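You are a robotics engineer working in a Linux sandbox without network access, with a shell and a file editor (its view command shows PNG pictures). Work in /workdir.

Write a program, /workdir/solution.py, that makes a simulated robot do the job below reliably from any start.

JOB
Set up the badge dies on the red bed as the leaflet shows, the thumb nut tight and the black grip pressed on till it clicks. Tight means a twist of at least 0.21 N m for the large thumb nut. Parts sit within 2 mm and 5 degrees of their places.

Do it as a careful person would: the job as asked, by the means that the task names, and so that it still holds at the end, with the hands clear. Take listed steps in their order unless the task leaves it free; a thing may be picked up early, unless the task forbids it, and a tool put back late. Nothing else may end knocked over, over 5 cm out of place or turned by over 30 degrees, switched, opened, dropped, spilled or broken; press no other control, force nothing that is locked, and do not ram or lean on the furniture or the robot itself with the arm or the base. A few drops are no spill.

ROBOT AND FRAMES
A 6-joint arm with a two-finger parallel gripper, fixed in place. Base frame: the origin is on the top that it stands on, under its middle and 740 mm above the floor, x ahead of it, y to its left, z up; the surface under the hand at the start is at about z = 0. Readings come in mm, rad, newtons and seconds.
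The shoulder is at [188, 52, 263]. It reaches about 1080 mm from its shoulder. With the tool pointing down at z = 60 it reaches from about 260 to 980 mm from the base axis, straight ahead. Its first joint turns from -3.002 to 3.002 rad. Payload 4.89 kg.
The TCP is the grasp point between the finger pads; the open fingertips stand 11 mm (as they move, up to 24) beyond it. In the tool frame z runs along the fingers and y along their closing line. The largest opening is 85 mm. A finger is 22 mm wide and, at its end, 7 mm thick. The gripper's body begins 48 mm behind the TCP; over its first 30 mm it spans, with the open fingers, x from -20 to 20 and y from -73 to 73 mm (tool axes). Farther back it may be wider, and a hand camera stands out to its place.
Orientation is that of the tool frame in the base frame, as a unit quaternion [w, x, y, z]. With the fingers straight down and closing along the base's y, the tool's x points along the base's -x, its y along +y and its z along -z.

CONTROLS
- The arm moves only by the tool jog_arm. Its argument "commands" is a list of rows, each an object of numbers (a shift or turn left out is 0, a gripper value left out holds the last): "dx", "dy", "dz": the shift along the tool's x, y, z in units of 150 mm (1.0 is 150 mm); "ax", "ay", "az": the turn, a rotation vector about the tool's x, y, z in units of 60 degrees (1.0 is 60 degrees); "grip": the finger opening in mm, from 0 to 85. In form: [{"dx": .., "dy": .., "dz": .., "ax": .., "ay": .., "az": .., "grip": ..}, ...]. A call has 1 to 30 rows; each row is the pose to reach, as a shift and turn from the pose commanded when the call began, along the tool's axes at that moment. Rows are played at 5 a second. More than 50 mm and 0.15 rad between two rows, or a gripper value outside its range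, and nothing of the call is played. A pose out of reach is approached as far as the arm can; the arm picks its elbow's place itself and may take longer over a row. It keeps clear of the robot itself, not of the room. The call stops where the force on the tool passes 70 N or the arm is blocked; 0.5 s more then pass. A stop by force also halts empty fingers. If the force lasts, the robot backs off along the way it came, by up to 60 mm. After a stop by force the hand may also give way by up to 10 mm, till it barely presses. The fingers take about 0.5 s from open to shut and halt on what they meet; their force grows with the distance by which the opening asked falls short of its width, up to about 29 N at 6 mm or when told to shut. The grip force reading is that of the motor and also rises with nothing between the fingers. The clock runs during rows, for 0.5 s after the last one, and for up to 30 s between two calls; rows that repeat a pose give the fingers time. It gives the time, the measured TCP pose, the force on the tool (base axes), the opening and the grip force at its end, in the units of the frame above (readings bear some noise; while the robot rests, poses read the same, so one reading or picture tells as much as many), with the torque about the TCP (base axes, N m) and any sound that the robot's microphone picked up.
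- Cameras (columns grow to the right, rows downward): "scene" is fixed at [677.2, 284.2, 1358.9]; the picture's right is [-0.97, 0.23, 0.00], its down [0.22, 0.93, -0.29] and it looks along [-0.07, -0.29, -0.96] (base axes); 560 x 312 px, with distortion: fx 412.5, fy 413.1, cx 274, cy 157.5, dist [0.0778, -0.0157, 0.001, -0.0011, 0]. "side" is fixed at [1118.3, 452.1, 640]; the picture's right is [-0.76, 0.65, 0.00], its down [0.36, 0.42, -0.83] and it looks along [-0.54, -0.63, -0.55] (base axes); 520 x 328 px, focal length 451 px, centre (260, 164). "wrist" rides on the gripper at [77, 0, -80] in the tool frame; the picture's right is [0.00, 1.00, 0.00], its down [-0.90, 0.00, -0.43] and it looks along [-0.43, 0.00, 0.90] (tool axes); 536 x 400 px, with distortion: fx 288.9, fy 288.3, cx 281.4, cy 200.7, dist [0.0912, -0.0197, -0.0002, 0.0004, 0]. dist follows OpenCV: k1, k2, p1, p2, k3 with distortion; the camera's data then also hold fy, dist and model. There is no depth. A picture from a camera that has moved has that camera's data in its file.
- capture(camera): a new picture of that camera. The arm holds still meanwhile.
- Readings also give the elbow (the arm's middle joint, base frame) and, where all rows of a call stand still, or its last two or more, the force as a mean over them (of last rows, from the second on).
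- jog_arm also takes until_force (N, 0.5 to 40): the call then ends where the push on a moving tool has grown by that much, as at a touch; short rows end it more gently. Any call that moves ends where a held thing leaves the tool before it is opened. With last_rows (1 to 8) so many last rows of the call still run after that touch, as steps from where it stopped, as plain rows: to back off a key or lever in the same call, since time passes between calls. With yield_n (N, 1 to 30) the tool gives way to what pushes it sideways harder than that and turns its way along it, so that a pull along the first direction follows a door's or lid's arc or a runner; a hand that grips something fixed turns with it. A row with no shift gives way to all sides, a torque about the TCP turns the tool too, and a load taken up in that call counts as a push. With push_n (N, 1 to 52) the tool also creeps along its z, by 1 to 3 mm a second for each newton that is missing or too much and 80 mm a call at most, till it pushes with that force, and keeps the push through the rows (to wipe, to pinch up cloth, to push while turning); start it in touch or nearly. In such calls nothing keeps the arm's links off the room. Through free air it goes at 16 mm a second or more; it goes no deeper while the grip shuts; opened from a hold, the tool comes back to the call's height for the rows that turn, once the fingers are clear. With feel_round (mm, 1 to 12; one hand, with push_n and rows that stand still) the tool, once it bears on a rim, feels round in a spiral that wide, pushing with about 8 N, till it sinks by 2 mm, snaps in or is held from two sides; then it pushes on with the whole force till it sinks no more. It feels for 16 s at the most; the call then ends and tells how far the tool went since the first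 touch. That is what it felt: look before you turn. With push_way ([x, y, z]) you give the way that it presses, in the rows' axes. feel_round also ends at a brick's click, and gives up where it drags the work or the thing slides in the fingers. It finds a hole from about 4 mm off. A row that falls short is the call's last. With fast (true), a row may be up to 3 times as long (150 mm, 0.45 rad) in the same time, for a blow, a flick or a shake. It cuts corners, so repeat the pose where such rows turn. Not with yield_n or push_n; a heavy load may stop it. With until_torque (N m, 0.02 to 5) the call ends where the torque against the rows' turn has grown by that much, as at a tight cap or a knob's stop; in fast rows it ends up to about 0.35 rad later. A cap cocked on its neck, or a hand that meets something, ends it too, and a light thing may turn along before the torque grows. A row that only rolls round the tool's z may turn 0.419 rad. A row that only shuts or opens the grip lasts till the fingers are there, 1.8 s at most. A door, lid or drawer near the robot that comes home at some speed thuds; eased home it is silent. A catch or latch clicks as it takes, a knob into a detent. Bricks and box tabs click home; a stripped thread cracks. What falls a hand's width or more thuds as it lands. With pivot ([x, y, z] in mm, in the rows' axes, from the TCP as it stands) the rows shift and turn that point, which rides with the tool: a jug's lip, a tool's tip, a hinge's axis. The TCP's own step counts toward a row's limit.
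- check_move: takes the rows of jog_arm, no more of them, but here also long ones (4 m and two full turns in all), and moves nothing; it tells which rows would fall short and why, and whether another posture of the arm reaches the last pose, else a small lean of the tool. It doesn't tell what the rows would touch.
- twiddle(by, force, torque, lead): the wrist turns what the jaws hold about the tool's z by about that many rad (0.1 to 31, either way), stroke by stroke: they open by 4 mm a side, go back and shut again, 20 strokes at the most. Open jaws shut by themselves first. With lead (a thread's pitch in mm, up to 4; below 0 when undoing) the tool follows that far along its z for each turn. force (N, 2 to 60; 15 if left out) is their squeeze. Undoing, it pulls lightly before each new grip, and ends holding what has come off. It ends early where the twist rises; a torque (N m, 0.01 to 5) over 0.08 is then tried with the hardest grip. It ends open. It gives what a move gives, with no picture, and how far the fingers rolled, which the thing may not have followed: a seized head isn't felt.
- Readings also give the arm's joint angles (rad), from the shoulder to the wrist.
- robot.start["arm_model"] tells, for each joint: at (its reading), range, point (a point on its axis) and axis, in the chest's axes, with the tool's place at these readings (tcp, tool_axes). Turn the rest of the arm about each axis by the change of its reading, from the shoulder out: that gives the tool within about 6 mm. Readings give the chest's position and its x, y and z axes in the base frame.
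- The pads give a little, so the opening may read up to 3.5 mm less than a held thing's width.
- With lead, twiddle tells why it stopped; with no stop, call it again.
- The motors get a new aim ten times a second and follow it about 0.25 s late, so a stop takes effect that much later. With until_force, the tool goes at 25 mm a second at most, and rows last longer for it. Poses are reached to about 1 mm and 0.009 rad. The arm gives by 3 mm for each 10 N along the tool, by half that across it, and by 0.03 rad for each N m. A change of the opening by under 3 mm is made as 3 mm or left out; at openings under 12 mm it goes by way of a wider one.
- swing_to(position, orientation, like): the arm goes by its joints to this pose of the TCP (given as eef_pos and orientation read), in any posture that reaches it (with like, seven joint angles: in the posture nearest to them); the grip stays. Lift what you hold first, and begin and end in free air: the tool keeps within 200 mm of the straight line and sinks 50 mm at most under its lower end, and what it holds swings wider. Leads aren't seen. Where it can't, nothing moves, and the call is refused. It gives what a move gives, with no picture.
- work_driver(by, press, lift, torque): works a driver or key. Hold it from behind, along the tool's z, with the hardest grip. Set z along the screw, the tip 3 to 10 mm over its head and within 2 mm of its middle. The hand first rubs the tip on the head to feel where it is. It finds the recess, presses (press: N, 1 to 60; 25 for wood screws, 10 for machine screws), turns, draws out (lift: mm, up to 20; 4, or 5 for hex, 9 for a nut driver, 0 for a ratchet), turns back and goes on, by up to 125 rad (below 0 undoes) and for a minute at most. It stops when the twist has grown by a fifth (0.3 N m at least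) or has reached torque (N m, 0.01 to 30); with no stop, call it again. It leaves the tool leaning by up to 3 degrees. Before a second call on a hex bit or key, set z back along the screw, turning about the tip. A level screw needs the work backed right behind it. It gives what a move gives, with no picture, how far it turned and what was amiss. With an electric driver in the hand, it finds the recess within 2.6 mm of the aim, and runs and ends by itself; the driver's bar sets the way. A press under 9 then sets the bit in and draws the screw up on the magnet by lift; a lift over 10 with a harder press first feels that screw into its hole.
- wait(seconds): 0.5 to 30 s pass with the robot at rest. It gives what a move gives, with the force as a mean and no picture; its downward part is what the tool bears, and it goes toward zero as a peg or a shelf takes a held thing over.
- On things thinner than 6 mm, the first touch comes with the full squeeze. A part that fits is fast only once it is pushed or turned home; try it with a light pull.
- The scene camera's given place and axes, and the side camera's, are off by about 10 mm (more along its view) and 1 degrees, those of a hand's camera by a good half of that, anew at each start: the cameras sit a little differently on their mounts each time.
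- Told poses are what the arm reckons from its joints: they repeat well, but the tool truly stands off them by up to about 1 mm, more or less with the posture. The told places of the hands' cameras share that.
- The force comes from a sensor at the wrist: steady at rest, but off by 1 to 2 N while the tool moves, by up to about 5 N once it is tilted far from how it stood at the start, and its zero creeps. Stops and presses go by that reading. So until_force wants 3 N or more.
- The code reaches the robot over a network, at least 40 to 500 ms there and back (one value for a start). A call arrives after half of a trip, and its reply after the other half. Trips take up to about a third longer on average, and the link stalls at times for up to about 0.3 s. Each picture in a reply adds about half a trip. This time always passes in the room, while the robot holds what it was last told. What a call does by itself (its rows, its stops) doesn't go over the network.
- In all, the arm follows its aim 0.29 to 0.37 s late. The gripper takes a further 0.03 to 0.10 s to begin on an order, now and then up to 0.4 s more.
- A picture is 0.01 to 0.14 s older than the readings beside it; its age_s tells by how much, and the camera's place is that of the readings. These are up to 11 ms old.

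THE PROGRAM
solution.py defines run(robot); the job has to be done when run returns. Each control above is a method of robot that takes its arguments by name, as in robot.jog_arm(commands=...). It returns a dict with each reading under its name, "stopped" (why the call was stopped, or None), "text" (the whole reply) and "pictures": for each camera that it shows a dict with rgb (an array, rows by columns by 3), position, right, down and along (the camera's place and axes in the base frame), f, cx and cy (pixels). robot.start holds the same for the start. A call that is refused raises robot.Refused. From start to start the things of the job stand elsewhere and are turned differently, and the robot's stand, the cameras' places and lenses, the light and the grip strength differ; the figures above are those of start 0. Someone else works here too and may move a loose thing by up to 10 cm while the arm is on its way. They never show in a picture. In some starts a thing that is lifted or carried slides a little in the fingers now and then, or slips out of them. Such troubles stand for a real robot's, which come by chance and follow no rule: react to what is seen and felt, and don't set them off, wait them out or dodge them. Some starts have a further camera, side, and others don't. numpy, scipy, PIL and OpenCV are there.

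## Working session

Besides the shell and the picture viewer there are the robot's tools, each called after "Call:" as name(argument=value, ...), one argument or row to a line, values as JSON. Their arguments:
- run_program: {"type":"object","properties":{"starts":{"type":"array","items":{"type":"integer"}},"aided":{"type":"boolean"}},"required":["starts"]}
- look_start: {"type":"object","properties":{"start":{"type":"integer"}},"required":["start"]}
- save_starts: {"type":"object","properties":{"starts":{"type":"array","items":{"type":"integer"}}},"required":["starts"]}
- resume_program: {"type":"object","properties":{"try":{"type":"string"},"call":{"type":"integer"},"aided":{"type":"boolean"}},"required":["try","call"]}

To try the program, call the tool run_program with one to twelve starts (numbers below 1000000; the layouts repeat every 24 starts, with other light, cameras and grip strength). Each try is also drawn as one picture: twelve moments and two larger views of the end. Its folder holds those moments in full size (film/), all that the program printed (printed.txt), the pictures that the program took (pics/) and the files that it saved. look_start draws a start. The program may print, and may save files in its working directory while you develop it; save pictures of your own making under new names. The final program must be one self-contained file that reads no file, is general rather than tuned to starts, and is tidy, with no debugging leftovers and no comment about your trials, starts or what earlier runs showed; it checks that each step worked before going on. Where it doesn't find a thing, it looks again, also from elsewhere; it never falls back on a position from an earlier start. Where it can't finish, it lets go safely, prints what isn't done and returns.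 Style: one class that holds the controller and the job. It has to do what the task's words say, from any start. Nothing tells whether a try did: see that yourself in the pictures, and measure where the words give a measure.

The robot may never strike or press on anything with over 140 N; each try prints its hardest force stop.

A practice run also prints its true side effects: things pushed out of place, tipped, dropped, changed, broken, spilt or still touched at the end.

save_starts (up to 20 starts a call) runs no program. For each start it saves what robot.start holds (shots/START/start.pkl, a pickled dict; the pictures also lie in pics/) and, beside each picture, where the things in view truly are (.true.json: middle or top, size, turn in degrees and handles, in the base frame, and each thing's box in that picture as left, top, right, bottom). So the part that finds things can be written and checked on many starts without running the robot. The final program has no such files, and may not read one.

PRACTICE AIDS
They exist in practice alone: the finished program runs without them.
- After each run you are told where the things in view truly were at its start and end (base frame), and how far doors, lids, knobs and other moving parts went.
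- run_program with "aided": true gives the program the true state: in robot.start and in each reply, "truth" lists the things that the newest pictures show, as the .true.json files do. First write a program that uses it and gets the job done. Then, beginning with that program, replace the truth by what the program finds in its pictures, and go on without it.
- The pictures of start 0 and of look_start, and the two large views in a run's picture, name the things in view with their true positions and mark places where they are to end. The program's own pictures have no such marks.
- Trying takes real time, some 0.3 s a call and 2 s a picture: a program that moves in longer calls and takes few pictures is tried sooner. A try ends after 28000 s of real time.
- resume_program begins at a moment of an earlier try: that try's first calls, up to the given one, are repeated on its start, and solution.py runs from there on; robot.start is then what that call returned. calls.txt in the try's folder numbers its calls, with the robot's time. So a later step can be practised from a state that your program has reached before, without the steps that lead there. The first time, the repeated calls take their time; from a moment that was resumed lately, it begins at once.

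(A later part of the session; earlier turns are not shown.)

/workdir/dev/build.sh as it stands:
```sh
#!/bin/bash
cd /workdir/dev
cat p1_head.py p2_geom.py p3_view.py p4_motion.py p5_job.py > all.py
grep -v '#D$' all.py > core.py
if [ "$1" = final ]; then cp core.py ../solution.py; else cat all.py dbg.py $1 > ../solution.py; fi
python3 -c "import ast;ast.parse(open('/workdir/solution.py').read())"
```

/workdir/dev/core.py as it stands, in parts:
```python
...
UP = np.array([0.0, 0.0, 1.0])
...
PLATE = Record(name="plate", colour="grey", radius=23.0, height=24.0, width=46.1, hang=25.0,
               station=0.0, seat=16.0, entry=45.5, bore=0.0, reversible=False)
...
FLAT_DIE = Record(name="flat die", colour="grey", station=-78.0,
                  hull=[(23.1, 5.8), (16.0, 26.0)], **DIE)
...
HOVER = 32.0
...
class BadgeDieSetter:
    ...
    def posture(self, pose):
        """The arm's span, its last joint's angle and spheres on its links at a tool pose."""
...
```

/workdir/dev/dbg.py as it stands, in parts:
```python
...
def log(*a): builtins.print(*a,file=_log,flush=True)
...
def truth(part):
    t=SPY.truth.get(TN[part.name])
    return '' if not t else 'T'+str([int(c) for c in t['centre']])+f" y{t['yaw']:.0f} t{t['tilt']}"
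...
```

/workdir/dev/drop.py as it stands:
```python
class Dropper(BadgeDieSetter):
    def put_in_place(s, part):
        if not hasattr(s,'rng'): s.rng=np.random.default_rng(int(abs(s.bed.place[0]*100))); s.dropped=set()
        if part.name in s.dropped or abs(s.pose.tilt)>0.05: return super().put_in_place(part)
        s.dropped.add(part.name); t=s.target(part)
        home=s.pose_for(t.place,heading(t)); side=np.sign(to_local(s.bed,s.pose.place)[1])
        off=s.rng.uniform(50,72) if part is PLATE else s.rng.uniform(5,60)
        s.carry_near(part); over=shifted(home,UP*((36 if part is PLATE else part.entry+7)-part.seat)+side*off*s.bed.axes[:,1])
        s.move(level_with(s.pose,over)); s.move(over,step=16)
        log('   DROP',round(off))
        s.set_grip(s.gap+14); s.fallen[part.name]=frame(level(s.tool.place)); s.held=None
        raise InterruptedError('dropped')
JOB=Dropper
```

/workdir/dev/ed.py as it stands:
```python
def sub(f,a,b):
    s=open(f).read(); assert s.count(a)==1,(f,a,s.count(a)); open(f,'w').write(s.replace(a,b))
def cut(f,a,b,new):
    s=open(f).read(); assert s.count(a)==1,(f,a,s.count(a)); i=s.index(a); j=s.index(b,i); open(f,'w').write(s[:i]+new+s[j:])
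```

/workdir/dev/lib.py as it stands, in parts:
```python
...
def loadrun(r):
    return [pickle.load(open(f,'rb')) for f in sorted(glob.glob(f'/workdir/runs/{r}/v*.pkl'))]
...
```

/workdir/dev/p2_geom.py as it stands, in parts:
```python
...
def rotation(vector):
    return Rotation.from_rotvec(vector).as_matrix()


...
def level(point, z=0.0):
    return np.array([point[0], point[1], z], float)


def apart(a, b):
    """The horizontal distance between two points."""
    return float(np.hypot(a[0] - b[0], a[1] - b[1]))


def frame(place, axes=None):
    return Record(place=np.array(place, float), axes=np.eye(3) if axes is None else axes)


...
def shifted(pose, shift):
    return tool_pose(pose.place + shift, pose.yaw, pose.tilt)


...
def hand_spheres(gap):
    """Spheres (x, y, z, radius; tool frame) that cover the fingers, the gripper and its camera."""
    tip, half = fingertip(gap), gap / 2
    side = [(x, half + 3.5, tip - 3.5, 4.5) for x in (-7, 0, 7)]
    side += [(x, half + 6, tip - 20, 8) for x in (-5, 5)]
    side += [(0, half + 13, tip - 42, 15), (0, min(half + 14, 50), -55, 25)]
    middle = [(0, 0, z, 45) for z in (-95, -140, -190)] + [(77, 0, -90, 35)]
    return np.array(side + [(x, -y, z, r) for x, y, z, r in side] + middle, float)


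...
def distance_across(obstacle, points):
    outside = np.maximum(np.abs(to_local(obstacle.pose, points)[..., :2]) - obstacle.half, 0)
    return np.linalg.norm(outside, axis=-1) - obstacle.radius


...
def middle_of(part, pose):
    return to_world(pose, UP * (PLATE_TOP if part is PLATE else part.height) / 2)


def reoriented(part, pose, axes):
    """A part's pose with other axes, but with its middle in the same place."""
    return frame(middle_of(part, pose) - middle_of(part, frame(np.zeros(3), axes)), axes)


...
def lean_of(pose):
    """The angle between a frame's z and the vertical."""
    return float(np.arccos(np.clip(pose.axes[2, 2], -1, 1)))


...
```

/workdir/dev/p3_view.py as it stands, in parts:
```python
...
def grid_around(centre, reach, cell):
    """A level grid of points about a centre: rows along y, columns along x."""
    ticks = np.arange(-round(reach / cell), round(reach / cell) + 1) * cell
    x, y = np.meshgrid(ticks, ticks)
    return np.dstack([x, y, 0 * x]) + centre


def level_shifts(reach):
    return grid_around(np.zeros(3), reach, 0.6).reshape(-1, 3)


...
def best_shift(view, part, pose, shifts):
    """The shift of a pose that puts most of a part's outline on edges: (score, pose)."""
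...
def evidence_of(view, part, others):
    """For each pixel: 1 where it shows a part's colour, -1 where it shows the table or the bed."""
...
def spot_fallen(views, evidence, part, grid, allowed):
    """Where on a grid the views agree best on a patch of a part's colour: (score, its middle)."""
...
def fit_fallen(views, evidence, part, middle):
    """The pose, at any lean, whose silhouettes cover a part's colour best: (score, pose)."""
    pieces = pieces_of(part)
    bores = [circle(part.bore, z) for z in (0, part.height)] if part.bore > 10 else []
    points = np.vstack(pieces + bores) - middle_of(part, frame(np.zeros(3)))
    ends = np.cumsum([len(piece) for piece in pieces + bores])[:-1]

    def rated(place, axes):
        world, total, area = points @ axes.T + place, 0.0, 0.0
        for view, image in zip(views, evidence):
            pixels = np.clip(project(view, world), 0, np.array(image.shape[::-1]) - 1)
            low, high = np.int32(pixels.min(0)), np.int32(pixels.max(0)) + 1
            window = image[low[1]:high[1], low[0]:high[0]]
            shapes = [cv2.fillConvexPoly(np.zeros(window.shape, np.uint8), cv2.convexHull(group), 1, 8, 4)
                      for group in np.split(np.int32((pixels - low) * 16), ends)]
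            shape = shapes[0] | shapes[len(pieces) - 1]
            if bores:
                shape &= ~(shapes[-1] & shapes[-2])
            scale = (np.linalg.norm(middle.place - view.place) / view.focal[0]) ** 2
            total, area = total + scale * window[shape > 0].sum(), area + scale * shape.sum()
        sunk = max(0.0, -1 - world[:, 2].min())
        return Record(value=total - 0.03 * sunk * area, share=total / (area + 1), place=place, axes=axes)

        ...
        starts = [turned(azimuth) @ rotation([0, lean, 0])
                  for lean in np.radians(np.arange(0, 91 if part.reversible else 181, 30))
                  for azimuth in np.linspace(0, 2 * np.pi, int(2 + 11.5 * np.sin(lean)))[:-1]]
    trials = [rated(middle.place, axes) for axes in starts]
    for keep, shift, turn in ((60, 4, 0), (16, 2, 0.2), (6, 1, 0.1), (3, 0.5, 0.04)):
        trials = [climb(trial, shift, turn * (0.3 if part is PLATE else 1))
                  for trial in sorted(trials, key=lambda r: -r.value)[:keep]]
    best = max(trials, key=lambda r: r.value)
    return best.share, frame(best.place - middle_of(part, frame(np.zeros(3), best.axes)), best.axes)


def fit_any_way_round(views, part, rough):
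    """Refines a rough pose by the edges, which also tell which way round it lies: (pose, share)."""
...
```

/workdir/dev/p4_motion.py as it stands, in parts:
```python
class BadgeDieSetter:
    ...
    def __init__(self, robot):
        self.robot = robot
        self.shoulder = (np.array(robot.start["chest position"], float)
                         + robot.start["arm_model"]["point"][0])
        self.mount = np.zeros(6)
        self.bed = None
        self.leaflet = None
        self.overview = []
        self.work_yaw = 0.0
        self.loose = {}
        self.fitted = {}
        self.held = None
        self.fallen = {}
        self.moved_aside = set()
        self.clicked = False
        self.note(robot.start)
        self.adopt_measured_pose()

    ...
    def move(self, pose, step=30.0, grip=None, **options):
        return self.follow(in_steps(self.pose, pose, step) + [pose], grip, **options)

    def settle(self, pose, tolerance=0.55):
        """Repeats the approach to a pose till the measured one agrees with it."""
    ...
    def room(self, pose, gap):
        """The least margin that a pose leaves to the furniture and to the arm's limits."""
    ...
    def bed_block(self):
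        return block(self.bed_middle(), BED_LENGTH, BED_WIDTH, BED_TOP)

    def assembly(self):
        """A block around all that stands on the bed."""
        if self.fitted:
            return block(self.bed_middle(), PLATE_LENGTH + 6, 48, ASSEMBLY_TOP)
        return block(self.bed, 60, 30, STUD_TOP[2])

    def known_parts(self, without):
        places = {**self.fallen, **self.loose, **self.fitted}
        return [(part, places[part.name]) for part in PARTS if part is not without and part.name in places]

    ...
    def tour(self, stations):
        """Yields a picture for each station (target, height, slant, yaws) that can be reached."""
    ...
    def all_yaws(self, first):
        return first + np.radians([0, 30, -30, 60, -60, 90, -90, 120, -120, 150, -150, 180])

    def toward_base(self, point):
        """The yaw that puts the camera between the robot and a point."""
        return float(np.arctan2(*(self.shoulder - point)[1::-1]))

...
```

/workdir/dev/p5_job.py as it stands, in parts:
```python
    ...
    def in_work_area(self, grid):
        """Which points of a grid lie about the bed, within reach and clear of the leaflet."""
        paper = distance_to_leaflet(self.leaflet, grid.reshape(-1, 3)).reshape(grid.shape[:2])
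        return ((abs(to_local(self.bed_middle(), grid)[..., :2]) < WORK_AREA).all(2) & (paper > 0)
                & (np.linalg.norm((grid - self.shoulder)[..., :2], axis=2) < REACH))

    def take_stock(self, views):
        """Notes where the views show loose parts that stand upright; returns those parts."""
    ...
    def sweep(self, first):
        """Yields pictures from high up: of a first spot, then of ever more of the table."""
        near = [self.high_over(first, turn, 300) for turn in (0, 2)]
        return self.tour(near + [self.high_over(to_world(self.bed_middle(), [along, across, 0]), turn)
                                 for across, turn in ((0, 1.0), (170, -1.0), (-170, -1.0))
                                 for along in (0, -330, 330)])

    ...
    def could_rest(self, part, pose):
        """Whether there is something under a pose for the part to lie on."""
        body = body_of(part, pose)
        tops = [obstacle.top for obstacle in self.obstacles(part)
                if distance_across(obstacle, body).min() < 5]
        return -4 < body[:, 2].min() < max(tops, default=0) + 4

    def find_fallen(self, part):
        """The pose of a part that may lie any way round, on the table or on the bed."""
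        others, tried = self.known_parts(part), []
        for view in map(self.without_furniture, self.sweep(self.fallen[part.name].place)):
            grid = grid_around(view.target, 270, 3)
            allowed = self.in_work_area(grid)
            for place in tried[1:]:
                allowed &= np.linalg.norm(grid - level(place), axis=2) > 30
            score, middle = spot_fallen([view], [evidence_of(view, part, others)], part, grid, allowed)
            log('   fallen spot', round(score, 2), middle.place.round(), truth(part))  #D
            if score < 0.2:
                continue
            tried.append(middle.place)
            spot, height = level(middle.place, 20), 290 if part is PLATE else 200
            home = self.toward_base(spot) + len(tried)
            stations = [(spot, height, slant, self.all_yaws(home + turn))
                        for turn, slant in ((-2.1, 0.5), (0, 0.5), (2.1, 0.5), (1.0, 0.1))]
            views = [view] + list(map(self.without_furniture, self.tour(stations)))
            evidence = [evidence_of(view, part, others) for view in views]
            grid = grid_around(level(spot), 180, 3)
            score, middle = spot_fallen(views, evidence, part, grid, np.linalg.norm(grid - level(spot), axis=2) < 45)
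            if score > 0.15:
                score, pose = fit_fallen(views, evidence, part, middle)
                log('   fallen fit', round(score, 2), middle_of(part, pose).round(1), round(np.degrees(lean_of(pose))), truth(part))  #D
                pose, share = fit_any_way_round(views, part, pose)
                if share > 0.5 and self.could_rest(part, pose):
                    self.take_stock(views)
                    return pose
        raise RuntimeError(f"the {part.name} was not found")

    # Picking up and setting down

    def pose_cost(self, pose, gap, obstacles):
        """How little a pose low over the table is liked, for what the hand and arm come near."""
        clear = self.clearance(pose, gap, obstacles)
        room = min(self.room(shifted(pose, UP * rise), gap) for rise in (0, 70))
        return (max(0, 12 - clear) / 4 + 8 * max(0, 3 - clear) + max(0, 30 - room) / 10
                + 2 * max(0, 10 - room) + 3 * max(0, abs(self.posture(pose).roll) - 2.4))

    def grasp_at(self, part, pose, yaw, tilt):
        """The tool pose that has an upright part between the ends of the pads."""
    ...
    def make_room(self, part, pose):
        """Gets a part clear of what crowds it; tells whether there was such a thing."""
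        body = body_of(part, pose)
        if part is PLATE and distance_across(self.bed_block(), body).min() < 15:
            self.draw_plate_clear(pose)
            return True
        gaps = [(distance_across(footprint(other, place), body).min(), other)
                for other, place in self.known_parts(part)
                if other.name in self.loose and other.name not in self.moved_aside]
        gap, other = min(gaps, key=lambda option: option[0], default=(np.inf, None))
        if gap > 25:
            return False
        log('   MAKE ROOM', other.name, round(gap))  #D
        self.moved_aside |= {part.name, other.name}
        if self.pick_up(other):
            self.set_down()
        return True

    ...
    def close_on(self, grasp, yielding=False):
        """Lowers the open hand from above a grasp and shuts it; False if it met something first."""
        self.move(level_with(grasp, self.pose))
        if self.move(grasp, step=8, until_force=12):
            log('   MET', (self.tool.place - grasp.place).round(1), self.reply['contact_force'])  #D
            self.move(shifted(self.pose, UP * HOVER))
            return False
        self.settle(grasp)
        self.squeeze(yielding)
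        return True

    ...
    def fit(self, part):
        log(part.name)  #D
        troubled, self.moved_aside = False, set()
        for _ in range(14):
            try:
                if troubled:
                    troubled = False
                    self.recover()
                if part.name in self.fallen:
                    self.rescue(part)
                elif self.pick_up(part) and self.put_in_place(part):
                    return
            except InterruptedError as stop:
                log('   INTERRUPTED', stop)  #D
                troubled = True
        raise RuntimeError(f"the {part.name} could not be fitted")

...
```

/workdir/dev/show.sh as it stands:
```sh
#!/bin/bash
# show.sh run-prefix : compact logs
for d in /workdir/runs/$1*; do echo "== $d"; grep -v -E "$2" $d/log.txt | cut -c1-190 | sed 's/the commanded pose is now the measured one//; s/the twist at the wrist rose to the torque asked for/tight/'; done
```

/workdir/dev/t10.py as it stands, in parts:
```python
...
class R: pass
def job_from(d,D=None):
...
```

View /workdir/dev/a.png

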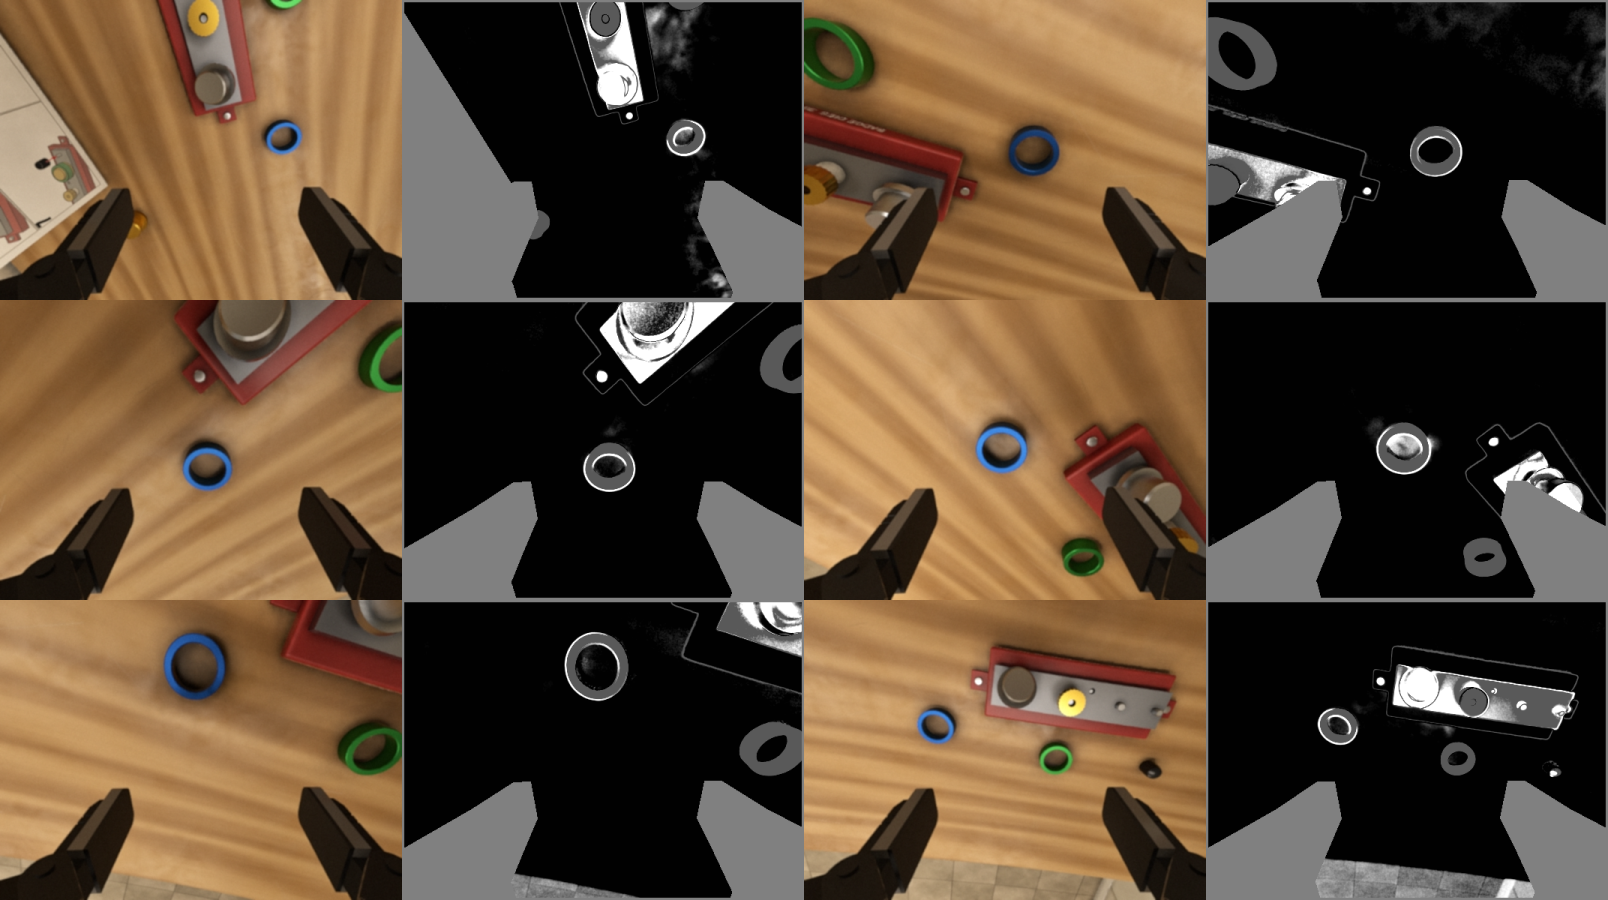

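```bash
cd /workdir/dev; cat > e.py <<'E'
from ed import *
f='p5_job.py'
cut(f,'    def find_fallen(self, part):','    # Picking up and setting down','''    def views_around(self, part, place, turn):
        """Pictures of a place from three sides and, last, from above."""
        spot, height = level(place, 20), 290 if part is PLATE else 200
        home = self.toward_base(spot) + turn
        stations = [(spot, height, slant, self.all_yaws(home + side))
                    for side, slant in ((-2.1, 0.5), (0, 0.5), (2.1, 0.5), (1.0, 0.1))]
        return list(map(self.without_furniture, self.tour(stations)))

    def sightings(self, part):
        """Yields rough poses in which a fallen part may lie, each with pictures of that place."""
        last, others, tried = self.fallen[part.name].place, self.known_parts(part), []
        if part is FLAT_DIE and distance_across(self.assembly(), last) < 10:
            # On the plate, whose colour it has, only its edges give it away.
            views = self.views_around(part, last, 0)
            for view in views[-1:]:
                _, pose = best_shift(view, part, frame(level(last, part.seat + 4)), level_shifts(30))
                yield reoriented(part, pose, rotation([0, 0.25, 0])), views
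        for view in map(self.without_furniture, self.sweep(last)):
            grid = grid_around(view.target, 270, 3)
            allowed = self.in_work_area(grid)
            for place in tried[1:]:
                allowed &= np.linalg.norm(grid - place, axis=2) > 30
            evidence = [evidence_of(view, part, others)]
            score, middle = spot_fallen([view], evidence, part, grid, allowed)
            log('   fallen spot', round(score, 2), middle.place.round(), truth(part))  #D
            if score < 0.2:
                continue
            tried.append(level(middle.place))
            views = [view] + self.views_around(part, middle.place, len(tried))
            evidence = [evidence_of(view, part, others) for view in views]
            grid = grid_around(tried[-1], 180, 3)
            allowed = np.linalg.norm(grid - tried[-1], axis=2) < 45
            score, middle = spot_fallen(views, evidence, part, grid, allowed)
            if score > 0.15:
                yield fit_fallen(views, evidence, part, middle), views

    def find_fallen(self, part):
        """The pose of a part that may lie any way round, on the table or on the bed."""
        for rough, views in self.sightings(part):
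            log('   fallen fit', middle_of(part, rough).round(1), round(np.degrees(lean_of(rough))), truth(part))  #D
            pose, share = fit_any_way_round(views, part, rough)
            if share > 0.5 and self.could_rest(part, pose):
                self.take_stock(views)
                return pose
        raise RuntimeError(f"the {part.name} was not found")

''')
sub('p3_view.py','''cover a part's colour best: (score, pose)."""
    pieces''','''cover a part's colour best."""
    pieces''')
sub('p3_view.py','return best.share, frame(best.place','return frame(best.place')
sub('p3_view.py','share=total / (area + 1), ','')
sub(f,'''        room = min(self.room(shifted(pose, UP * rise), gap) for rise in (0, 70))
        return (max(0, 12 - clear) / 4 + 8 * max(0, 3 - clear) + max(0, 30 - room) / 10
''','''        room = min(self.room(shifted(pose, UP * rise), gap) for rise in (0, 70))
        repeats = sum(apart(pose.place, other.place) < 12 and abs(np.sin(pose.yaw - other.yaw)) < 0.3
                      for other in self.blocked)
        return (max(0, 12 - clear) / 4 + 8 * max(0, 3 - clear) + max(0, 30 - room) / 10 + 21 * repeats
''')
sub(f,'''            self.move(shifted(self.pose, UP * HOVER))
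            return False
        self.settle(grasp)''','''            self.blocked.append(grasp)
            self.move(shifted(self.pose, UP * HOVER))
            return False
        self.settle(grasp)''')
sub(f,'troubled, self.moved_aside = False, set()','troubled, self.moved_aside, self.blocked = False, set(), []')
sub(f,'distance_across(self.bed_block(), body).min() < 15:','distance_across(self.bed_block(), body).min() < 20:')
sub('p4_motion.py','''        self.moved_aside = set()
''','''        self.moved_aside = set()
        self.blocked = []
''')
sub('p2_geom.py','''    side += [(x, half + 6, tip - 20, 8) for x in (-5, 5)]
''','''    side += [(x, half + 5, tip - 11, 6.5) for x in (-5, 5)]
    side += [(x, half + 6, tip - 20, 8) for x in (-5, 5)]
''')
E
python3 e.py
sed 's/if part.name in s.dropped or/if part not in (PLATE,FLAT_DIE) or part.name in s.dropped or/; s/else s.rng.uniform(5,60)/else s.rng.uniform(4,22)/' drop.py > drop2.py; ./build.sh drop2.py
```

```text
(no output)
```

Call:
run_program(
  starts=[80,72,86,87,88,89],
  aided=true,
)

```text
start 80: the program ran to its end; ended at 707 s after 310 calls; force stops 0; side effects: none; picture: runs/031_start80/film.png
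truly, at the start (base frame, mm): die plate middle [439.0, -81.0, 12.0], turned -160.0 degrees; nylon collar middle [642.0, -246.0, 6.0], turned 64.0 degrees; flat die middle [296.0, -195.0, 13.0], turned 136.0 degrees; blue die ring middle [779.0, -20.0, 8.0], turned 89.0 degrees; cupped die middle [688.0, -178.0, 13.0], turned 124.0 degrees; green die ring middle [380.0, -275.0, 8.0], turned -114.0 degrees; large thumb nut middle [560.0, -253.0, 8.0], turned -6.0 degrees; plate grip middle [476.0, -291.0, 13.0], turned 115.0 degrees; leaflet middle [600.0, -484.0, 133.0], turned -173.0 degrees
truly, at the end (base frame, mm): die plate middle [508.0, -182.0, 28.0], turned -173.0 degrees; nylon collar middle [522.0, -180.0, 34.0], turned 80.0 degrees; flat die middle [586.0, -173.0, 41.0], turned 162.0 degrees; blue die ring middle [586.0, -173.0, 42.0], turned 89.0 degrees; cupped die middle [459.0, -188.0, 41.0], turned 124.0 degrees; green die ring middle [459.0, -188.0, 42.0], turned -114.0 degrees; large thumb nut middle [522.0, -180.0, 47.0], turned 28.0 degrees; plate grip middle [415.0, -193.0, 41.0], turned 115.0 degrees; leaflet middle [600.0, -484.0, 133.0], turned -173.0 degrees

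start 72: the program ran to its end; ended at 687 s after 306 calls; force stops 0; side effects: none; picture: runs/031_start72/film.png
truly, at the start (base frame, mm): die plate middle [503.0, -287.0, 12.0], turned 19.0 degrees; nylon collar middle [701.0, -260.0, 6.0], turned 95.0 degrees; flat die middle [337.0, -214.0, 13.0], turned 134.0 degrees; blue die ring middle [745.0, -93.0, 8.0], turned -92.0 degrees; cupped die middle [832.0, -364.0, 13.0], turned -19.0 degrees; green die ring middle [571.0, -66.0, 8.0], turned 117.0 degrees; large thumb nut middle [836.0, -31.0, 8.0], turned -16.0 degrees; plate grip middle [431.0, -69.0, 13.0], turned 178.0 degrees; leaflet middle [547.0, -479.0, 133.0], turned -177.0 degrees
truly, at the end (base frame, mm): die plate middle [567.0, -160.0, 28.0], turned 179.0 degrees; nylon collar middle [581.0, -159.0, 34.0], turned 96.0 degrees; flat die middle [645.0, -161.0, 41.0], turned 32.0 degrees; blue die ring middle [645.0, -161.0, 42.0], turned -96.0 degrees; cupped die middle [517.0, -159.0, 41.0], turned -19.0 degrees; green die ring middle [517.0, -159.0, 42.0], turned 72.0 degrees; large thumb nut middle [581.0, -159.0, 47.0], turned -58.0 degrees; plate grip middle [473.0, -158.0, 41.0], turned 178.0 degrees; leaflet middle [547.0, -479.0, 133.0], turned -177.0 degrees

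start 86: the program ran to its end; ended at 797 s after 311 calls; force stops 0; side effects: none; picture: runs/031_start86/film.png
truly, at the start (base frame, mm): die plate middle [544.0, -115.0, 12.0], turned 160.0 degrees; nylon collar middle [909.0, -373.0, 6.0], turned 176.0 degrees; flat die middle [192.0, -410.0, 13.0], turned -112.0 degrees; blue die ring middle [745.0, -327.0, 8.0], turned 149.0 degrees; cupped die middle [839.0, -358.0, 13.0], turned -26.0 degrees; green die ring middle [302.0, -337.0, 8.0], turned -16.0 degrees; large thumb nut middle [678.0, -232.0, 8.0], turned 15.0 degrees; plate grip middle [232.0, -228.0, 13.0], turned -50.0 degrees
truly, at the end (base frame, mm): die plate middle [514.0, -274.0, 28.0], turned 175.0 degrees; nylon collar middle [528.0, -275.0, 34.0], turned -25.0 degrees; flat die middle [592.0, -281.0, 41.0], turned 164.0 degrees; blue die ring middle [591.0, -281.0, 42.0], turned 149.0 degrees; cupped die middle [464.0, -270.0, 41.0], turned -72.0 degrees; green die ring middle [464.0, -270.0, 42.0], turned -18.0 degrees; large thumb nut middle [527.0, -275.0, 47.0], turned -25.0 degrees; plate grip middle [420.0, -266.0, 41.0], turned -35.0 degrees; leaflet middle [539.0, -572.0, 133.0], turned 164.0 degrees

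start 87: the program ran to its end; ended at 900 s after 373 calls; force stops 0; side effects: none; picture: runs/031_start87/film.png
truly, at the start (base frame, mm): die plate middle [527.0, -318.0, 12.0], turned 3.0 degrees; nylon collar middle [759.0, -215.0, 6.0], turned 133.0 degrees; flat die middle [366.0, -232.0, 13.0], turned 152.0 degrees; blue die ring middle [754.0, 52.0, 8.0], turned 117.0 degrees; cupped die middle [871.0, -165.0, 13.0], turned -70.0 degrees; green die ring middle [513.0, -15.0, 8.0], turned -154.0 degrees; large thumb nut middle [836.0, -294.0, 8.0], turned 0.0 degrees; plate grip middle [563.0, -77.0, 13.0], turned 79.0 degrees
truly, at the end (base frame, mm): die plate middle [564.0, -189.0, 28.0], turned -175.0 degrees; nylon collar middle [578.0, -188.0, 34.0], turned 133.0 degrees; flat die middle [641.0, -183.0, 41.0], turned 55.0 degrees; blue die ring middle [641.0, -182.0, 42.0], turned 110.0 degrees; cupped die middle [514.0, -193.0, 41.0], turned -70.0 degrees; green die ring middle [514.0, -193.0, 42.0], turned -154.0 degrees; large thumb nut middle [579.0, -188.0, 47.0], turned -41.0 degrees; plate grip middle [470.0, -196.0, 41.0], turned 79.0 degrees; leaflet middle [537.0, -501.0, 133.0], turned -169.0 degrees

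start 88: the program ran to its end; ended at 629 s after 277 calls; force stops 0; side effects: none; picture: runs/031_start88/film.png
truly, at the start (base frame, mm): die plate middle [540.0, -295.0, 12.0], turned -21.0 degrees; nylon collar middle [687.0, -265.0, 6.0], turned 27.0 degrees; flat die middle [216.0, -405.0, 13.0], turned 42.0 degrees; blue die ring middle [771.0, -234.0, 8.0], turned 113.0 degrees; cupped die middle [762.0, -75.0, 13.0], turned -42.0 degrees; green die ring middle [491.0, -52.0, 8.0], turned 176.0 degrees; large thumb nut middle [819.0, -144.0, 8.0], turned 39.0 degrees; plate grip middle [340.0, -209.0, 13.0], turned 167.0 degrees
truly, at the end (base frame, mm): die plate middle [539.0, -185.0, 28.0], turned -175.0 degrees; nylon collar middle [553.0, -184.0, 33.0], turned 27.0 degrees; flat die middle [616.0, -178.0, 41.0], turned -55.0 degrees; blue die ring middle [616.0, -178.0, 42.0], turned 112.0 degrees; cupped die middle [489.0, -189.0, 41.0], turned -42.0 degrees; green die ring middle [488.0, -190.0, 42.0], turned 176.0 degrees; large thumb nut middle [553.0, -184.0, 46.0], turned 0.0 degrees; plate grip middle [445.0, -193.0, 41.0], turned 168.0 degrees; leaflet middle [583.0, -495.0, 133.0], turned -171.0 degrees

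start 89: the program ran to its end; ended at 739 s after 322 calls; force stops 1, the hardest at 70 N; side effects: none; picture: runs/031_start89/film.png
truly, at the start (base frame, mm): die plate middle [585.0, -341.0, 12.0], turned -146.0 degrees; nylon collar middle [770.0, -467.0, 6.0], turned 166.0 degrees; flat die middle [231.0, -269.0, 13.0], turned 23.0 degrees; blue die ring middle [864.0, -224.0, 8.0], turned -83.0 degrees; cupped die middle [901.0, -347.0, 13.0], turned 117.0 degrees; green die ring middle [263.0, -363.0, 8.0], turned 105.0 degrees; large thumb nut middle [683.0, -117.0, 8.0], turned -103.0 degrees; plate grip middle [325.0, -229.0, 13.0], turned 156.0 degrees; leaflet middle [504.0, -544.0, 133.0], turned 179.0 degrees; bead tube middle [-43.0, -479.0, 37.0], turned 163.0 degrees; paint bottle middle [-71.0, -599.0, 47.0], turned -154.0 degrees
truly, at the end (base frame, mm): die plate middle [510.0, -244.0, 28.0], turned 179.0 degrees; nylon collar middle [524.0, -244.0, 33.0], turned -178.0 degrees; flat die middle [588.0, -244.0, 41.0], turned -11.0 degrees; blue die ring middle [588.0, -245.0, 42.0], turned -82.0 degrees; cupped die middle [460.0, -244.0, 41.0], turned 117.0 degrees; green die ring middle [460.0, -244.0, 42.0], turned 105.0 degrees; large thumb nut middle [524.0, -243.0, 46.0], turned -144.0 degrees; plate grip middle [416.0, -243.0, 41.0], turned 156.0 degrees; leaflet middle [504.0, -544.0, 133.0], turned 179.0 degrees
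```

```bash
cd /workdir/dev; cat > brief.sh <<'E'
#!/bin/bash
./show.sh $1 '^   (stock|grasp 0|gripped|twiddle None|hover share (1|0.[6-9])|inspect [a-z ]* (1|0.[6-9])|touch (-|)[01]\.|hold [0-9.]+ [01]\.[0-9] (1|0.[6-9])|INTERRUPTED (dropped|stopped in row [0-9]+: the held)|touch [67]\.|.*heard: snap|push [23]|twiddle the twist|fallen spot 0\.[01])'"$2" | grep -v -E '^(plate|nylon collar|thumb nut|flat die|cupped die|blue ring|green ring|black grip)$'
E
./brief.sh 031 '|ways|fallen (spot|fit)'; grep -n -i "70 N\|force" ../runs/031_start89/calls.txt | grep -v until_force | head
```

```text
== /workdir/runs/031_start72
   DROP 53
   found [ 564.2 -235.4    6.9] 1 T[564, -234, 12] y177 t0
   grasp 68.9 tilt 0 opening 54.1
   DRAW CLEAR 0.0 [-0.01 -1.    0.  ]
   drawn 10.0 None
   DROP 15
   found [ 642.  -238.9   14.1] 0 T[641, -238, 13] y131 t0
   [170] jog_arm [] stopped in row 12: the held thing left the tool [644.0, -243.7, 66.9] 0.0
   found [ 645.7 -238.3   14.4] 1 T[645, -238, 13] y131 t0
   [191] jog_arm [] stopped in row 12: the held thing left the tool [645.6, -242.9, 67.1] 0.0
   found [ 643.5 -243.    14.3] 1 T[643, -242, 13] y92 t0
DONE
calls 306 pictures 96 cpu 33 time 686.9
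== /workdir/runs/031_start80
   DROP 69
   found [ 500.6 -111.8    6.9] 0 T[500, -112, 12] y-173 t0
   grasp 71.0 tilt 0 opening 61.1
   DRAW CLEAR 0.0 [-0.12  0.99  0.  ]
   drawn 10.1 None
   touch 5.3 [-0.1, -0.1, -2.2] [-0.2  0.1  5.3]
   [78] jog_arm [] stopped in row 7: it sank and bears again, or is held from two sides [507.5, -181.9, 46.1] 46.1
   push 10 {'feel_round': 4} [ 507.5 -181.9   46.1] [0.1, 0.9, -3.1] stopped in row 7: it sank and bears again, or is held from two sides;  None
   set down 0.0 [555. -61.   0.] 0.0 5.2
   DROP 21
   found [583.6 -86.3  13.5] 0 T[583, -87, 13] y117 t0
   [212] jog_arm [] stopped in row 8: the held thing left the tool [683.4, -243.0, 67.6] 0.0
   found [ 689.5 -201.2   13.6] 0 T[689, -201, 13] y124 t0
DONE
calls 310 pictures 92 cpu 29 time 707.2
== /workdir/runs/031_start86
   [31] jog_arm [] stopped in row 5: the held thing left the tool [538.9, -134.0, 62.3] 0.0
   found [ 544.8 -115.     6.2] 1 T[544, -114, 12] y160 t0
   grasp 7.5 tilt 0.15 opening 36.7
   [73] jog_arm [] stopped in row 22: the held thing left the tool [662.4, -379.3, 64.7] 0.0
   found [ 658.3 -380.4    5.2] 1 T[658, -379, 6] y-26 t180
   DROP 14
   found [ 594.3 -354.4   13.4] 0 T[594, -353, 13] y-106 t0
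   [201] jog_arm [] stopped in row 7: the held thing left the tool [457.9, -352.0, 67.0] 0.0
   found [ 495.2 -354.5   13.1] 1 T[495, -354, 13] y-11 t0
   grasp 7.5 tilt 0.15 opening 36.8
   set down 0.1 [ 320. -304.    0.] 0.15 -0.0
DONE
calls 311 pictures 98 cpu 34 time 797.0
== /workdir/runs/031_start87
   DROP 72
   found [ 568.5 -263.6    7.3] 1 T[570, -263, 12] y-176 t0
   grasp 71.0 tilt 0 opening 61.1
   DRAW CLEAR 0.0 [ 0.08 -1.    0.  ]
   drawn 10.0 None
   DROP 10
   found [ 656.9 -307.1   12.7] 178 T[658, -307, 13] y-130 t180
   rescue 0.2 -1.0 60.0 [ 666. -301.   23.]
   rescue grip 44.4 [ 0.4 -0.1  0.1]
   set down 0.0 [ 760. -249.    0.] 0.62 -3.5
   found [ 777.1 -241.3   19.5] 107 T[778, -241, 20] y-124 t107
   rescue 0.6 0.5 60.0 [ 782. -238.   31.]
   rescue grip 45.6 [ 0.2 -0.4  0.2]
   [193] jog_arm [] stopped in row 15: the held thing left the tool [770.1, -236.4, 65.5] 0.0
   found [ 832.  -212.7   12.3] 178 T[778, -241, 20] y-124 t107
   rescue 0.7 -1.0 60.0 [ 823. -219.   23.]
   rescue grip 45.6 [-0.3 -0.1  0. ]
   set down 0.2 [ 775. -204.    0.] 0.62 -1.3
   found [ 770.4 -223.    19.5] 106 T[771, -222, 20] y-72 t107
   rescue -1.6 0.62 60.0 [ 767. -229.   30.]
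   rescue grip 44.8 [-0.  -0.  -0.3]
   [259] jog_arm [] stopped in row 13: the held thing left the tool [764.2, -226.5, 74.6] 0.0
   found [ 772.1 -211.    13.5] 0 T[773, -211, 13] y56 t0
   touch 2.2 [0.4, -0.6, 0.9] [0.  0.2 2.2]
DONE
calls 373 pictures 115 cpu 48 time 899.5
== /workdir/runs/031_start88
   DROP 56
   found [ 544.1 -263.4    6.4] 1 T[544, -263, 12] y180 t0
   grasp 44.6 tilt -0.3 opening 54.1
   DRAW CLEAR 0.0 [ 0.09 -1.    0.  ]
   drawn 9.9 None
   DROP 21
   found [ 619.7 -261.5   14.1] 1 T[619, -261, 13] y5 t0
DONE
calls 277 pictures 85 cpu 27 time 629.4
== /workdir/runs/031_start89
   DROP 54
   found [ 511.7 -311.2    6.7] 0 T[511, -311, 12] y180 t0
   grasp 71.0 tilt 0 opening 61.1
   DRAW CLEAR 0.0 [-0. -1.  0.]
   drawn 10.0 None
   grasp 1.3 tilt 0 opening 36.7
   [137] jog_arm [] stopped in row 6: the force on the tool passed its limit at 70 N (the readings are from after the stop) [232.0, -269.5, 32.9] 34.4
   DROP 7
   found [ 583.7 -303.2   22.7] 27 T[583, -303, 22] y-9 t27
   rescue 1.9 0.0 60.0 [ 584. -303.   35.]
   rescue grip 44.8 [ 0.3 -0.3  0.5]
   set down 0.0 [ 692. -333.    0.] -0.47 1.4
   found [ 692.2 -334.2   13.6] 0 T[692, -334, 13] y-11 t0
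   grasp 7.5 tilt 0.15 opening 49.6
   set down 0.0 [ 782. -318.    0.] 0.15 -0.0
DONE
calls 322 pictures 97 cpu 35 time 738.9
```

```bash
cd /workdir/dev; sed -n 130,142p ../runs/031_start89/calls.txt | cut -c1-300; python3 - <<'E'
from t10 import *
D=loadrun('031_start89')
for d in D:
    if 130<d['call']<143: print(d['call'],d['tool'].place,d['reply']['contact_force'],d['gap'],d['pose'].place,d['pose'].tilt)
E
```

```text
130 379.5 s capture
131 380.9 s jog_arm
132 383.1 s jog_arm
133 384.4 s jog_arm
134 385.6 s jog_arm
135 386.8 s jog_arm
136 388.0 s jog_arm
137 390.1 s jog_arm
138 391.1 s jog_arm
139 391.3 s capture
140 396.6 s jog_arm
141 399.0 s jog_arm
142 400.2 s jog_armTraceback (most recent call last):
  File "<stdin>", line 4, in <module>
KeyError: 'contact_force'
```

```bash
cd /workdir/dev; python3 - <<'E'
from t10 import *
D=loadrun('031_start89')
for d in D:
    if 128<d['call']<143: print(d['call'],d['tool'].place,d['gap'],d['pose'].place,d['pose'].tilt, d['pose'].yaw, job_from(d).posture(d['pose']).span)
E
grep -l "passed its limit" ../runs/0[23]*/log.txt; grep -h "passed its limit" ../runs/0{28,29,30,31}*/log.txt
```

```text
130 [ 230.7 -268.9   62.9] 49.2 [ 231.26 -268.93   63.  ] 0 3.398991576613522 193.82827550481582
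139 [ 231.8 -268.9   31.6] 34.4 [ 232.  -269.5   32.9] -0.00025781849006654094 3.400222221761335 190.59980967243885
../runs/020_start8/log.txt
../runs/022_start49/log.txt
../runs/022_start56/log.txt
../runs/031_start89/log.txt
   [137] jog_arm [] stopped in row 6: the force on the tool passed its limit at 70 N (the readings are from after the stop) [232.0, -269.5, 32.9] 34.4grep: ../runs/028*/log.txt: No such file or directory
```

```bash
cd /workdir/dev; sed 's/if part.name in s.dropped or/if part not in (FLAT_DIE,CUPPED_DIE) or part.name in s.dropped or/; s/else s.rng.uniform(5,60)/else s.rng.uniform(4,18)/; s/side\*off\*s.bed.axes\[:,1\]/off*(s.bed.axes@turned(s.rng.uniform(-0.8,0.8)))[:,0]/' drop.py > drop3.py; ./build.sh drop3.py
```

```text
(no output)
```

Call:
run_program(
  starts=[90,91,92,93,94,84],
  aided=true,
)

```text
start 90: the program ran to its end; ended at 700 s after 298 calls; force stops 0; side effects: none; picture: runs/032_start90/film.png
truly, at the start (base frame, mm): die plate middle [405.0, -337.0, 12.0], turned 180.0 degrees; nylon collar middle [940.0, -239.0, 6.0], turned -8.0 degrees; flat die middle [440.0, -55.0, 13.0], turned 166.0 degrees; blue die ring middle [717.0, -273.0, 8.0], turned 124.0 degrees; cupped die middle [593.0, -26.0, 13.0], turned -16.0 degrees; green die ring middle [581.0, -275.0, 8.0], turned -138.0 degrees; large thumb nut middle [832.0, -282.0, 8.0], turned -142.0 degrees; plate grip middle [254.0, -199.0, 13.0], turned 169.0 degrees; leaflet middle [583.0, -482.0, 133.0], turned -172.0 degrees
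truly, at the end (base frame, mm): die plate middle [577.0, -165.0, 28.0], turned -174.0 degrees; nylon collar middle [591.0, -164.0, 34.0], turned -8.0 degrees; flat die middle [654.0, -158.0, 41.0], turned 171.0 degrees; blue die ring middle [654.0, -158.0, 42.0], turned 124.0 degrees; cupped die middle [527.0, -171.0, 41.0], turned -68.0 degrees; green die ring middle [527.0, -171.0, 42.0], turned -138.0 degrees; large thumb nut middle [591.0, -164.0, 47.0], turned 178.0 degrees; plate grip middle [483.0, -175.0, 41.0], turned -176.0 degrees; leaflet middle [583.0, -482.0, 133.0], turned -172.0 degrees

start 91: the program ran to its end; ended at 721 s after 314 calls; force stops 0; side effects: none; picture: runs/032_start91/film.png
truly, at the start (base frame, mm): die plate middle [649.0, -365.0, 12.0], turned 173.0 degrees; nylon collar middle [821.0, -309.0, 6.0], turned -107.0 degrees; flat die middle [259.0, -398.0, 13.0], turned 4.0 degrees; blue die ring middle [933.0, -390.0, 8.0], turned 5.0 degrees; cupped die middle [834.0, -143.0, 13.0], turned 117.0 degrees; green die ring middle [302.0, -330.0, 8.0], turned -15.0 degrees; large thumb nut middle [692.0, -293.0, 8.0], turned 39.0 degrees; plate grip middle [443.0, -334.0, 13.0], turned 11.0 degrees
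truly, at the end (base frame, mm): die plate middle [527.0, -245.0, 28.0], turned 177.0 degrees; nylon collar middle [541.0, -246.0, 34.0], turned -107.0 degrees; flat die middle [605.0, -250.0, 41.0], turned -4.0 degrees; blue die ring middle [605.0, -251.0, 42.0], turned 20.0 degrees; cupped die middle [477.0, -242.0, 41.0], turned 102.0 degrees; green die ring middle [477.0, -243.0, 42.0], turned -17.0 degrees; large thumb nut middle [542.0, -246.0, 47.0], turned -20.0 degrees; plate grip middle [433.0, -240.0, 41.0], turned 10.0 degrees; leaflet middle [551.0, -506.0, 133.0], turned 176.0 degrees

start 92: the program ran to its end; ended at 684 s after 290 calls; force stops 0; side effects: none; picture: runs/032_start92/film.png
truly, at the start (base frame, mm): die plate middle [597.0, -50.0, 12.0], turned 43.0 degrees; nylon collar middle [534.0, -336.0, 6.0], turned -173.0 degrees; flat die middle [598.0, -333.0, 13.0], turned 110.0 degrees; blue die ring middle [970.0, -262.0, 8.0], turned -152.0 degrees; cupped die middle [877.0, -347.0, 13.0], turned 35.0 degrees; green die ring middle [444.0, -100.0, 8.0], turned 92.0 degrees; large thumb nut middle [806.0, -165.0, 8.0], turned -160.0 degrees; plate grip middle [294.0, -291.0, 13.0], turned -82.0 degrees; leaflet middle [529.0, -517.0, 133.0], turned 173.0 degrees
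truly, at the end (base frame, mm): die plate middle [559.0, -223.0, 28.0], turned -178.0 degrees; nylon collar middle [573.0, -222.0, 34.0], turned -173.0 degrees; flat die middle [637.0, -220.0, 41.0], turned 106.0 degrees; blue die ring middle [637.0, -220.0, 42.0], turned -122.0 degrees; cupped die middle [509.0, -225.0, 41.0], turned 47.0 degrees; green die ring middle [509.0, -225.0, 42.0], turned 92.0 degrees; large thumb nut middle [573.0, -223.0, 47.0], turned -25.0 degrees; plate grip middle [466.0, -227.0, 41.0], turned -82.0 degrees; leaflet middle [529.0, -517.0, 133.0], turned 173.0 degrees

start 93: the program ran to its end; ended at 749 s after 302 calls; force stops 0; side effects: none; picture: runs/032_start93/film.png
truly, at the start (base frame, mm): die plate middle [573.0, -77.0, 12.0], turned 11.0 degrees; nylon collar middle [975.0, -152.0, 6.0], turned -167.0 degrees; flat die middle [363.0, -283.0, 13.0], turned 168.0 degrees; blue die ring middle [590.0, -287.0, 8.0], turned -124.0 degrees; cupped die middle [750.0, -262.0, 13.0], turned 13.0 degrees; green die ring middle [273.0, -265.0, 8.0], turned -158.0 degrees; large thumb nut middle [772.0, -65.0, 8.0], turned 23.0 degrees; plate grip middle [447.0, -305.0, 13.0], turned -28.0 degrees; leaflet middle [563.0, -499.0, 133.0], turned -172.0 degrees; bead tube middle [-12.0, -457.0, 37.0], turned 167.0 degrees; paint bottle middle [-30.0, -579.0, 47.0], turned -150.0 degrees
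truly, at the end (base frame, mm): die plate middle [521.0, -179.0, 28.0], turned -176.0 degrees; nylon collar middle [535.0, -177.0, 33.0], turned -167.0 degrees; flat die middle [599.0, -173.0, 41.0], turned 169.0 degrees; blue die ring middle [599.0, -173.0, 42.0], turned -124.0 degrees; cupped die middle [471.0, -183.0, 41.0], turned 13.0 degrees; green die ring middle [471.0, -183.0, 42.0], turned -173.0 degrees; large thumb nut middle [535.0, -178.0, 46.0], turned -77.0 degrees; plate grip middle [427.0, -185.0, 41.0], turned -28.0 degrees; leaflet middle [563.0, -499.0, 133.0], turned -172.0 degrees

start 94: the program ran to its end; ended at 627 s after 279 calls; force stops 0; side effects: none; picture: runs/032_start94/film.png
truly, at the start (base frame, mm): die plate middle [601.0, -43.0, 12.0], turned 8.0 degrees; nylon collar middle [796.0, -282.0, 6.0], turned -57.0 degrees; flat die middle [301.0, -275.0, 13.0], turned 140.0 degrees; blue die ring middle [611.0, -145.0, 8.0], turned -114.0 degrees; cupped die middle [561.0, -346.0, 13.0], turned 128.0 degrees; green die ring middle [376.0, -365.0, 8.0], turned -60.0 degrees; large thumb nut middle [799.0, -210.0, 8.0], turned 155.0 degrees; plate grip middle [380.0, -77.0, 13.0], turned 106.0 degrees; leaflet middle [630.0, -549.0, 133.0], turned -177.0 degrees
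truly, at the end (base frame, mm): die plate middle [540.0, -243.0, 28.0], turned -180.0 degrees; nylon collar middle [555.0, -244.0, 34.0], turned -57.0 degrees; flat die middle [618.0, -242.0, 41.0], turned 131.0 degrees; blue die ring middle [617.0, -243.0, 42.0], turned -99.0 degrees; cupped die middle [490.0, -243.0, 41.0], turned -157.0 degrees; green die ring middle [490.0, -243.0, 42.0], turned -60.0 degrees; large thumb nut middle [554.0, -243.0, 47.0], turned 115.0 degrees; plate grip middle [446.0, -243.0, 41.0], turned 106.0 degrees; leaflet middle [630.0, -549.0, 133.0], turned -177.0 degrees

start 84: the program ran to its end; ended at 680 s after 310 calls; force stops 0; side effects: none; picture: runs/032_start84/film.png
truly, at the start (base frame, mm): die plate middle [792.0, -206.0, 12.0], turned 4.0 degrees; nylon collar middle [538.0, -9.0, 6.0], turned 124.0 degrees; flat die middle [306.0, -248.0, 13.0], turned -122.0 degrees; blue die ring middle [733.0, -13.0, 8.0], turned 166.0 degrees; cupped die middle [926.0, -5.0, 13.0], turned -53.0 degrees; green die ring middle [394.0, -90.0, 8.0], turned 130.0 degrees; large thumb nut middle [477.0, 9.0, 8.0], turned -23.0 degrees; plate grip middle [312.0, -57.0, 13.0], turned -47.0 degrees; leaflet middle [560.0, -410.0, 133.0], turned -173.0 degrees; bead tube middle [-7.0, -395.0, 37.0], turned 165.0 degrees
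truly, at the end (base frame, mm): die plate middle [535.0, -134.0, 28.0], turned -178.0 degrees; nylon collar middle [549.0, -134.0, 34.0], turned 124.0 degrees; flat die middle [613.0, -131.0, 41.0], turned -133.0 degrees; blue die ring middle [613.0, -131.0, 42.0], turned 166.0 degrees; cupped die middle [485.0, -136.0, 41.0], turned -56.0 degrees; green die ring middle [485.0, -137.0, 42.0], turned 161.0 degrees; large thumb nut middle [549.0, -133.0, 46.0], turned -61.0 degrees; plate grip middle [441.0, -138.0, 41.0], turned -48.0 degrees; leaflet middle [560.0, -410.0, 133.0], turned -173.0 degrees
```

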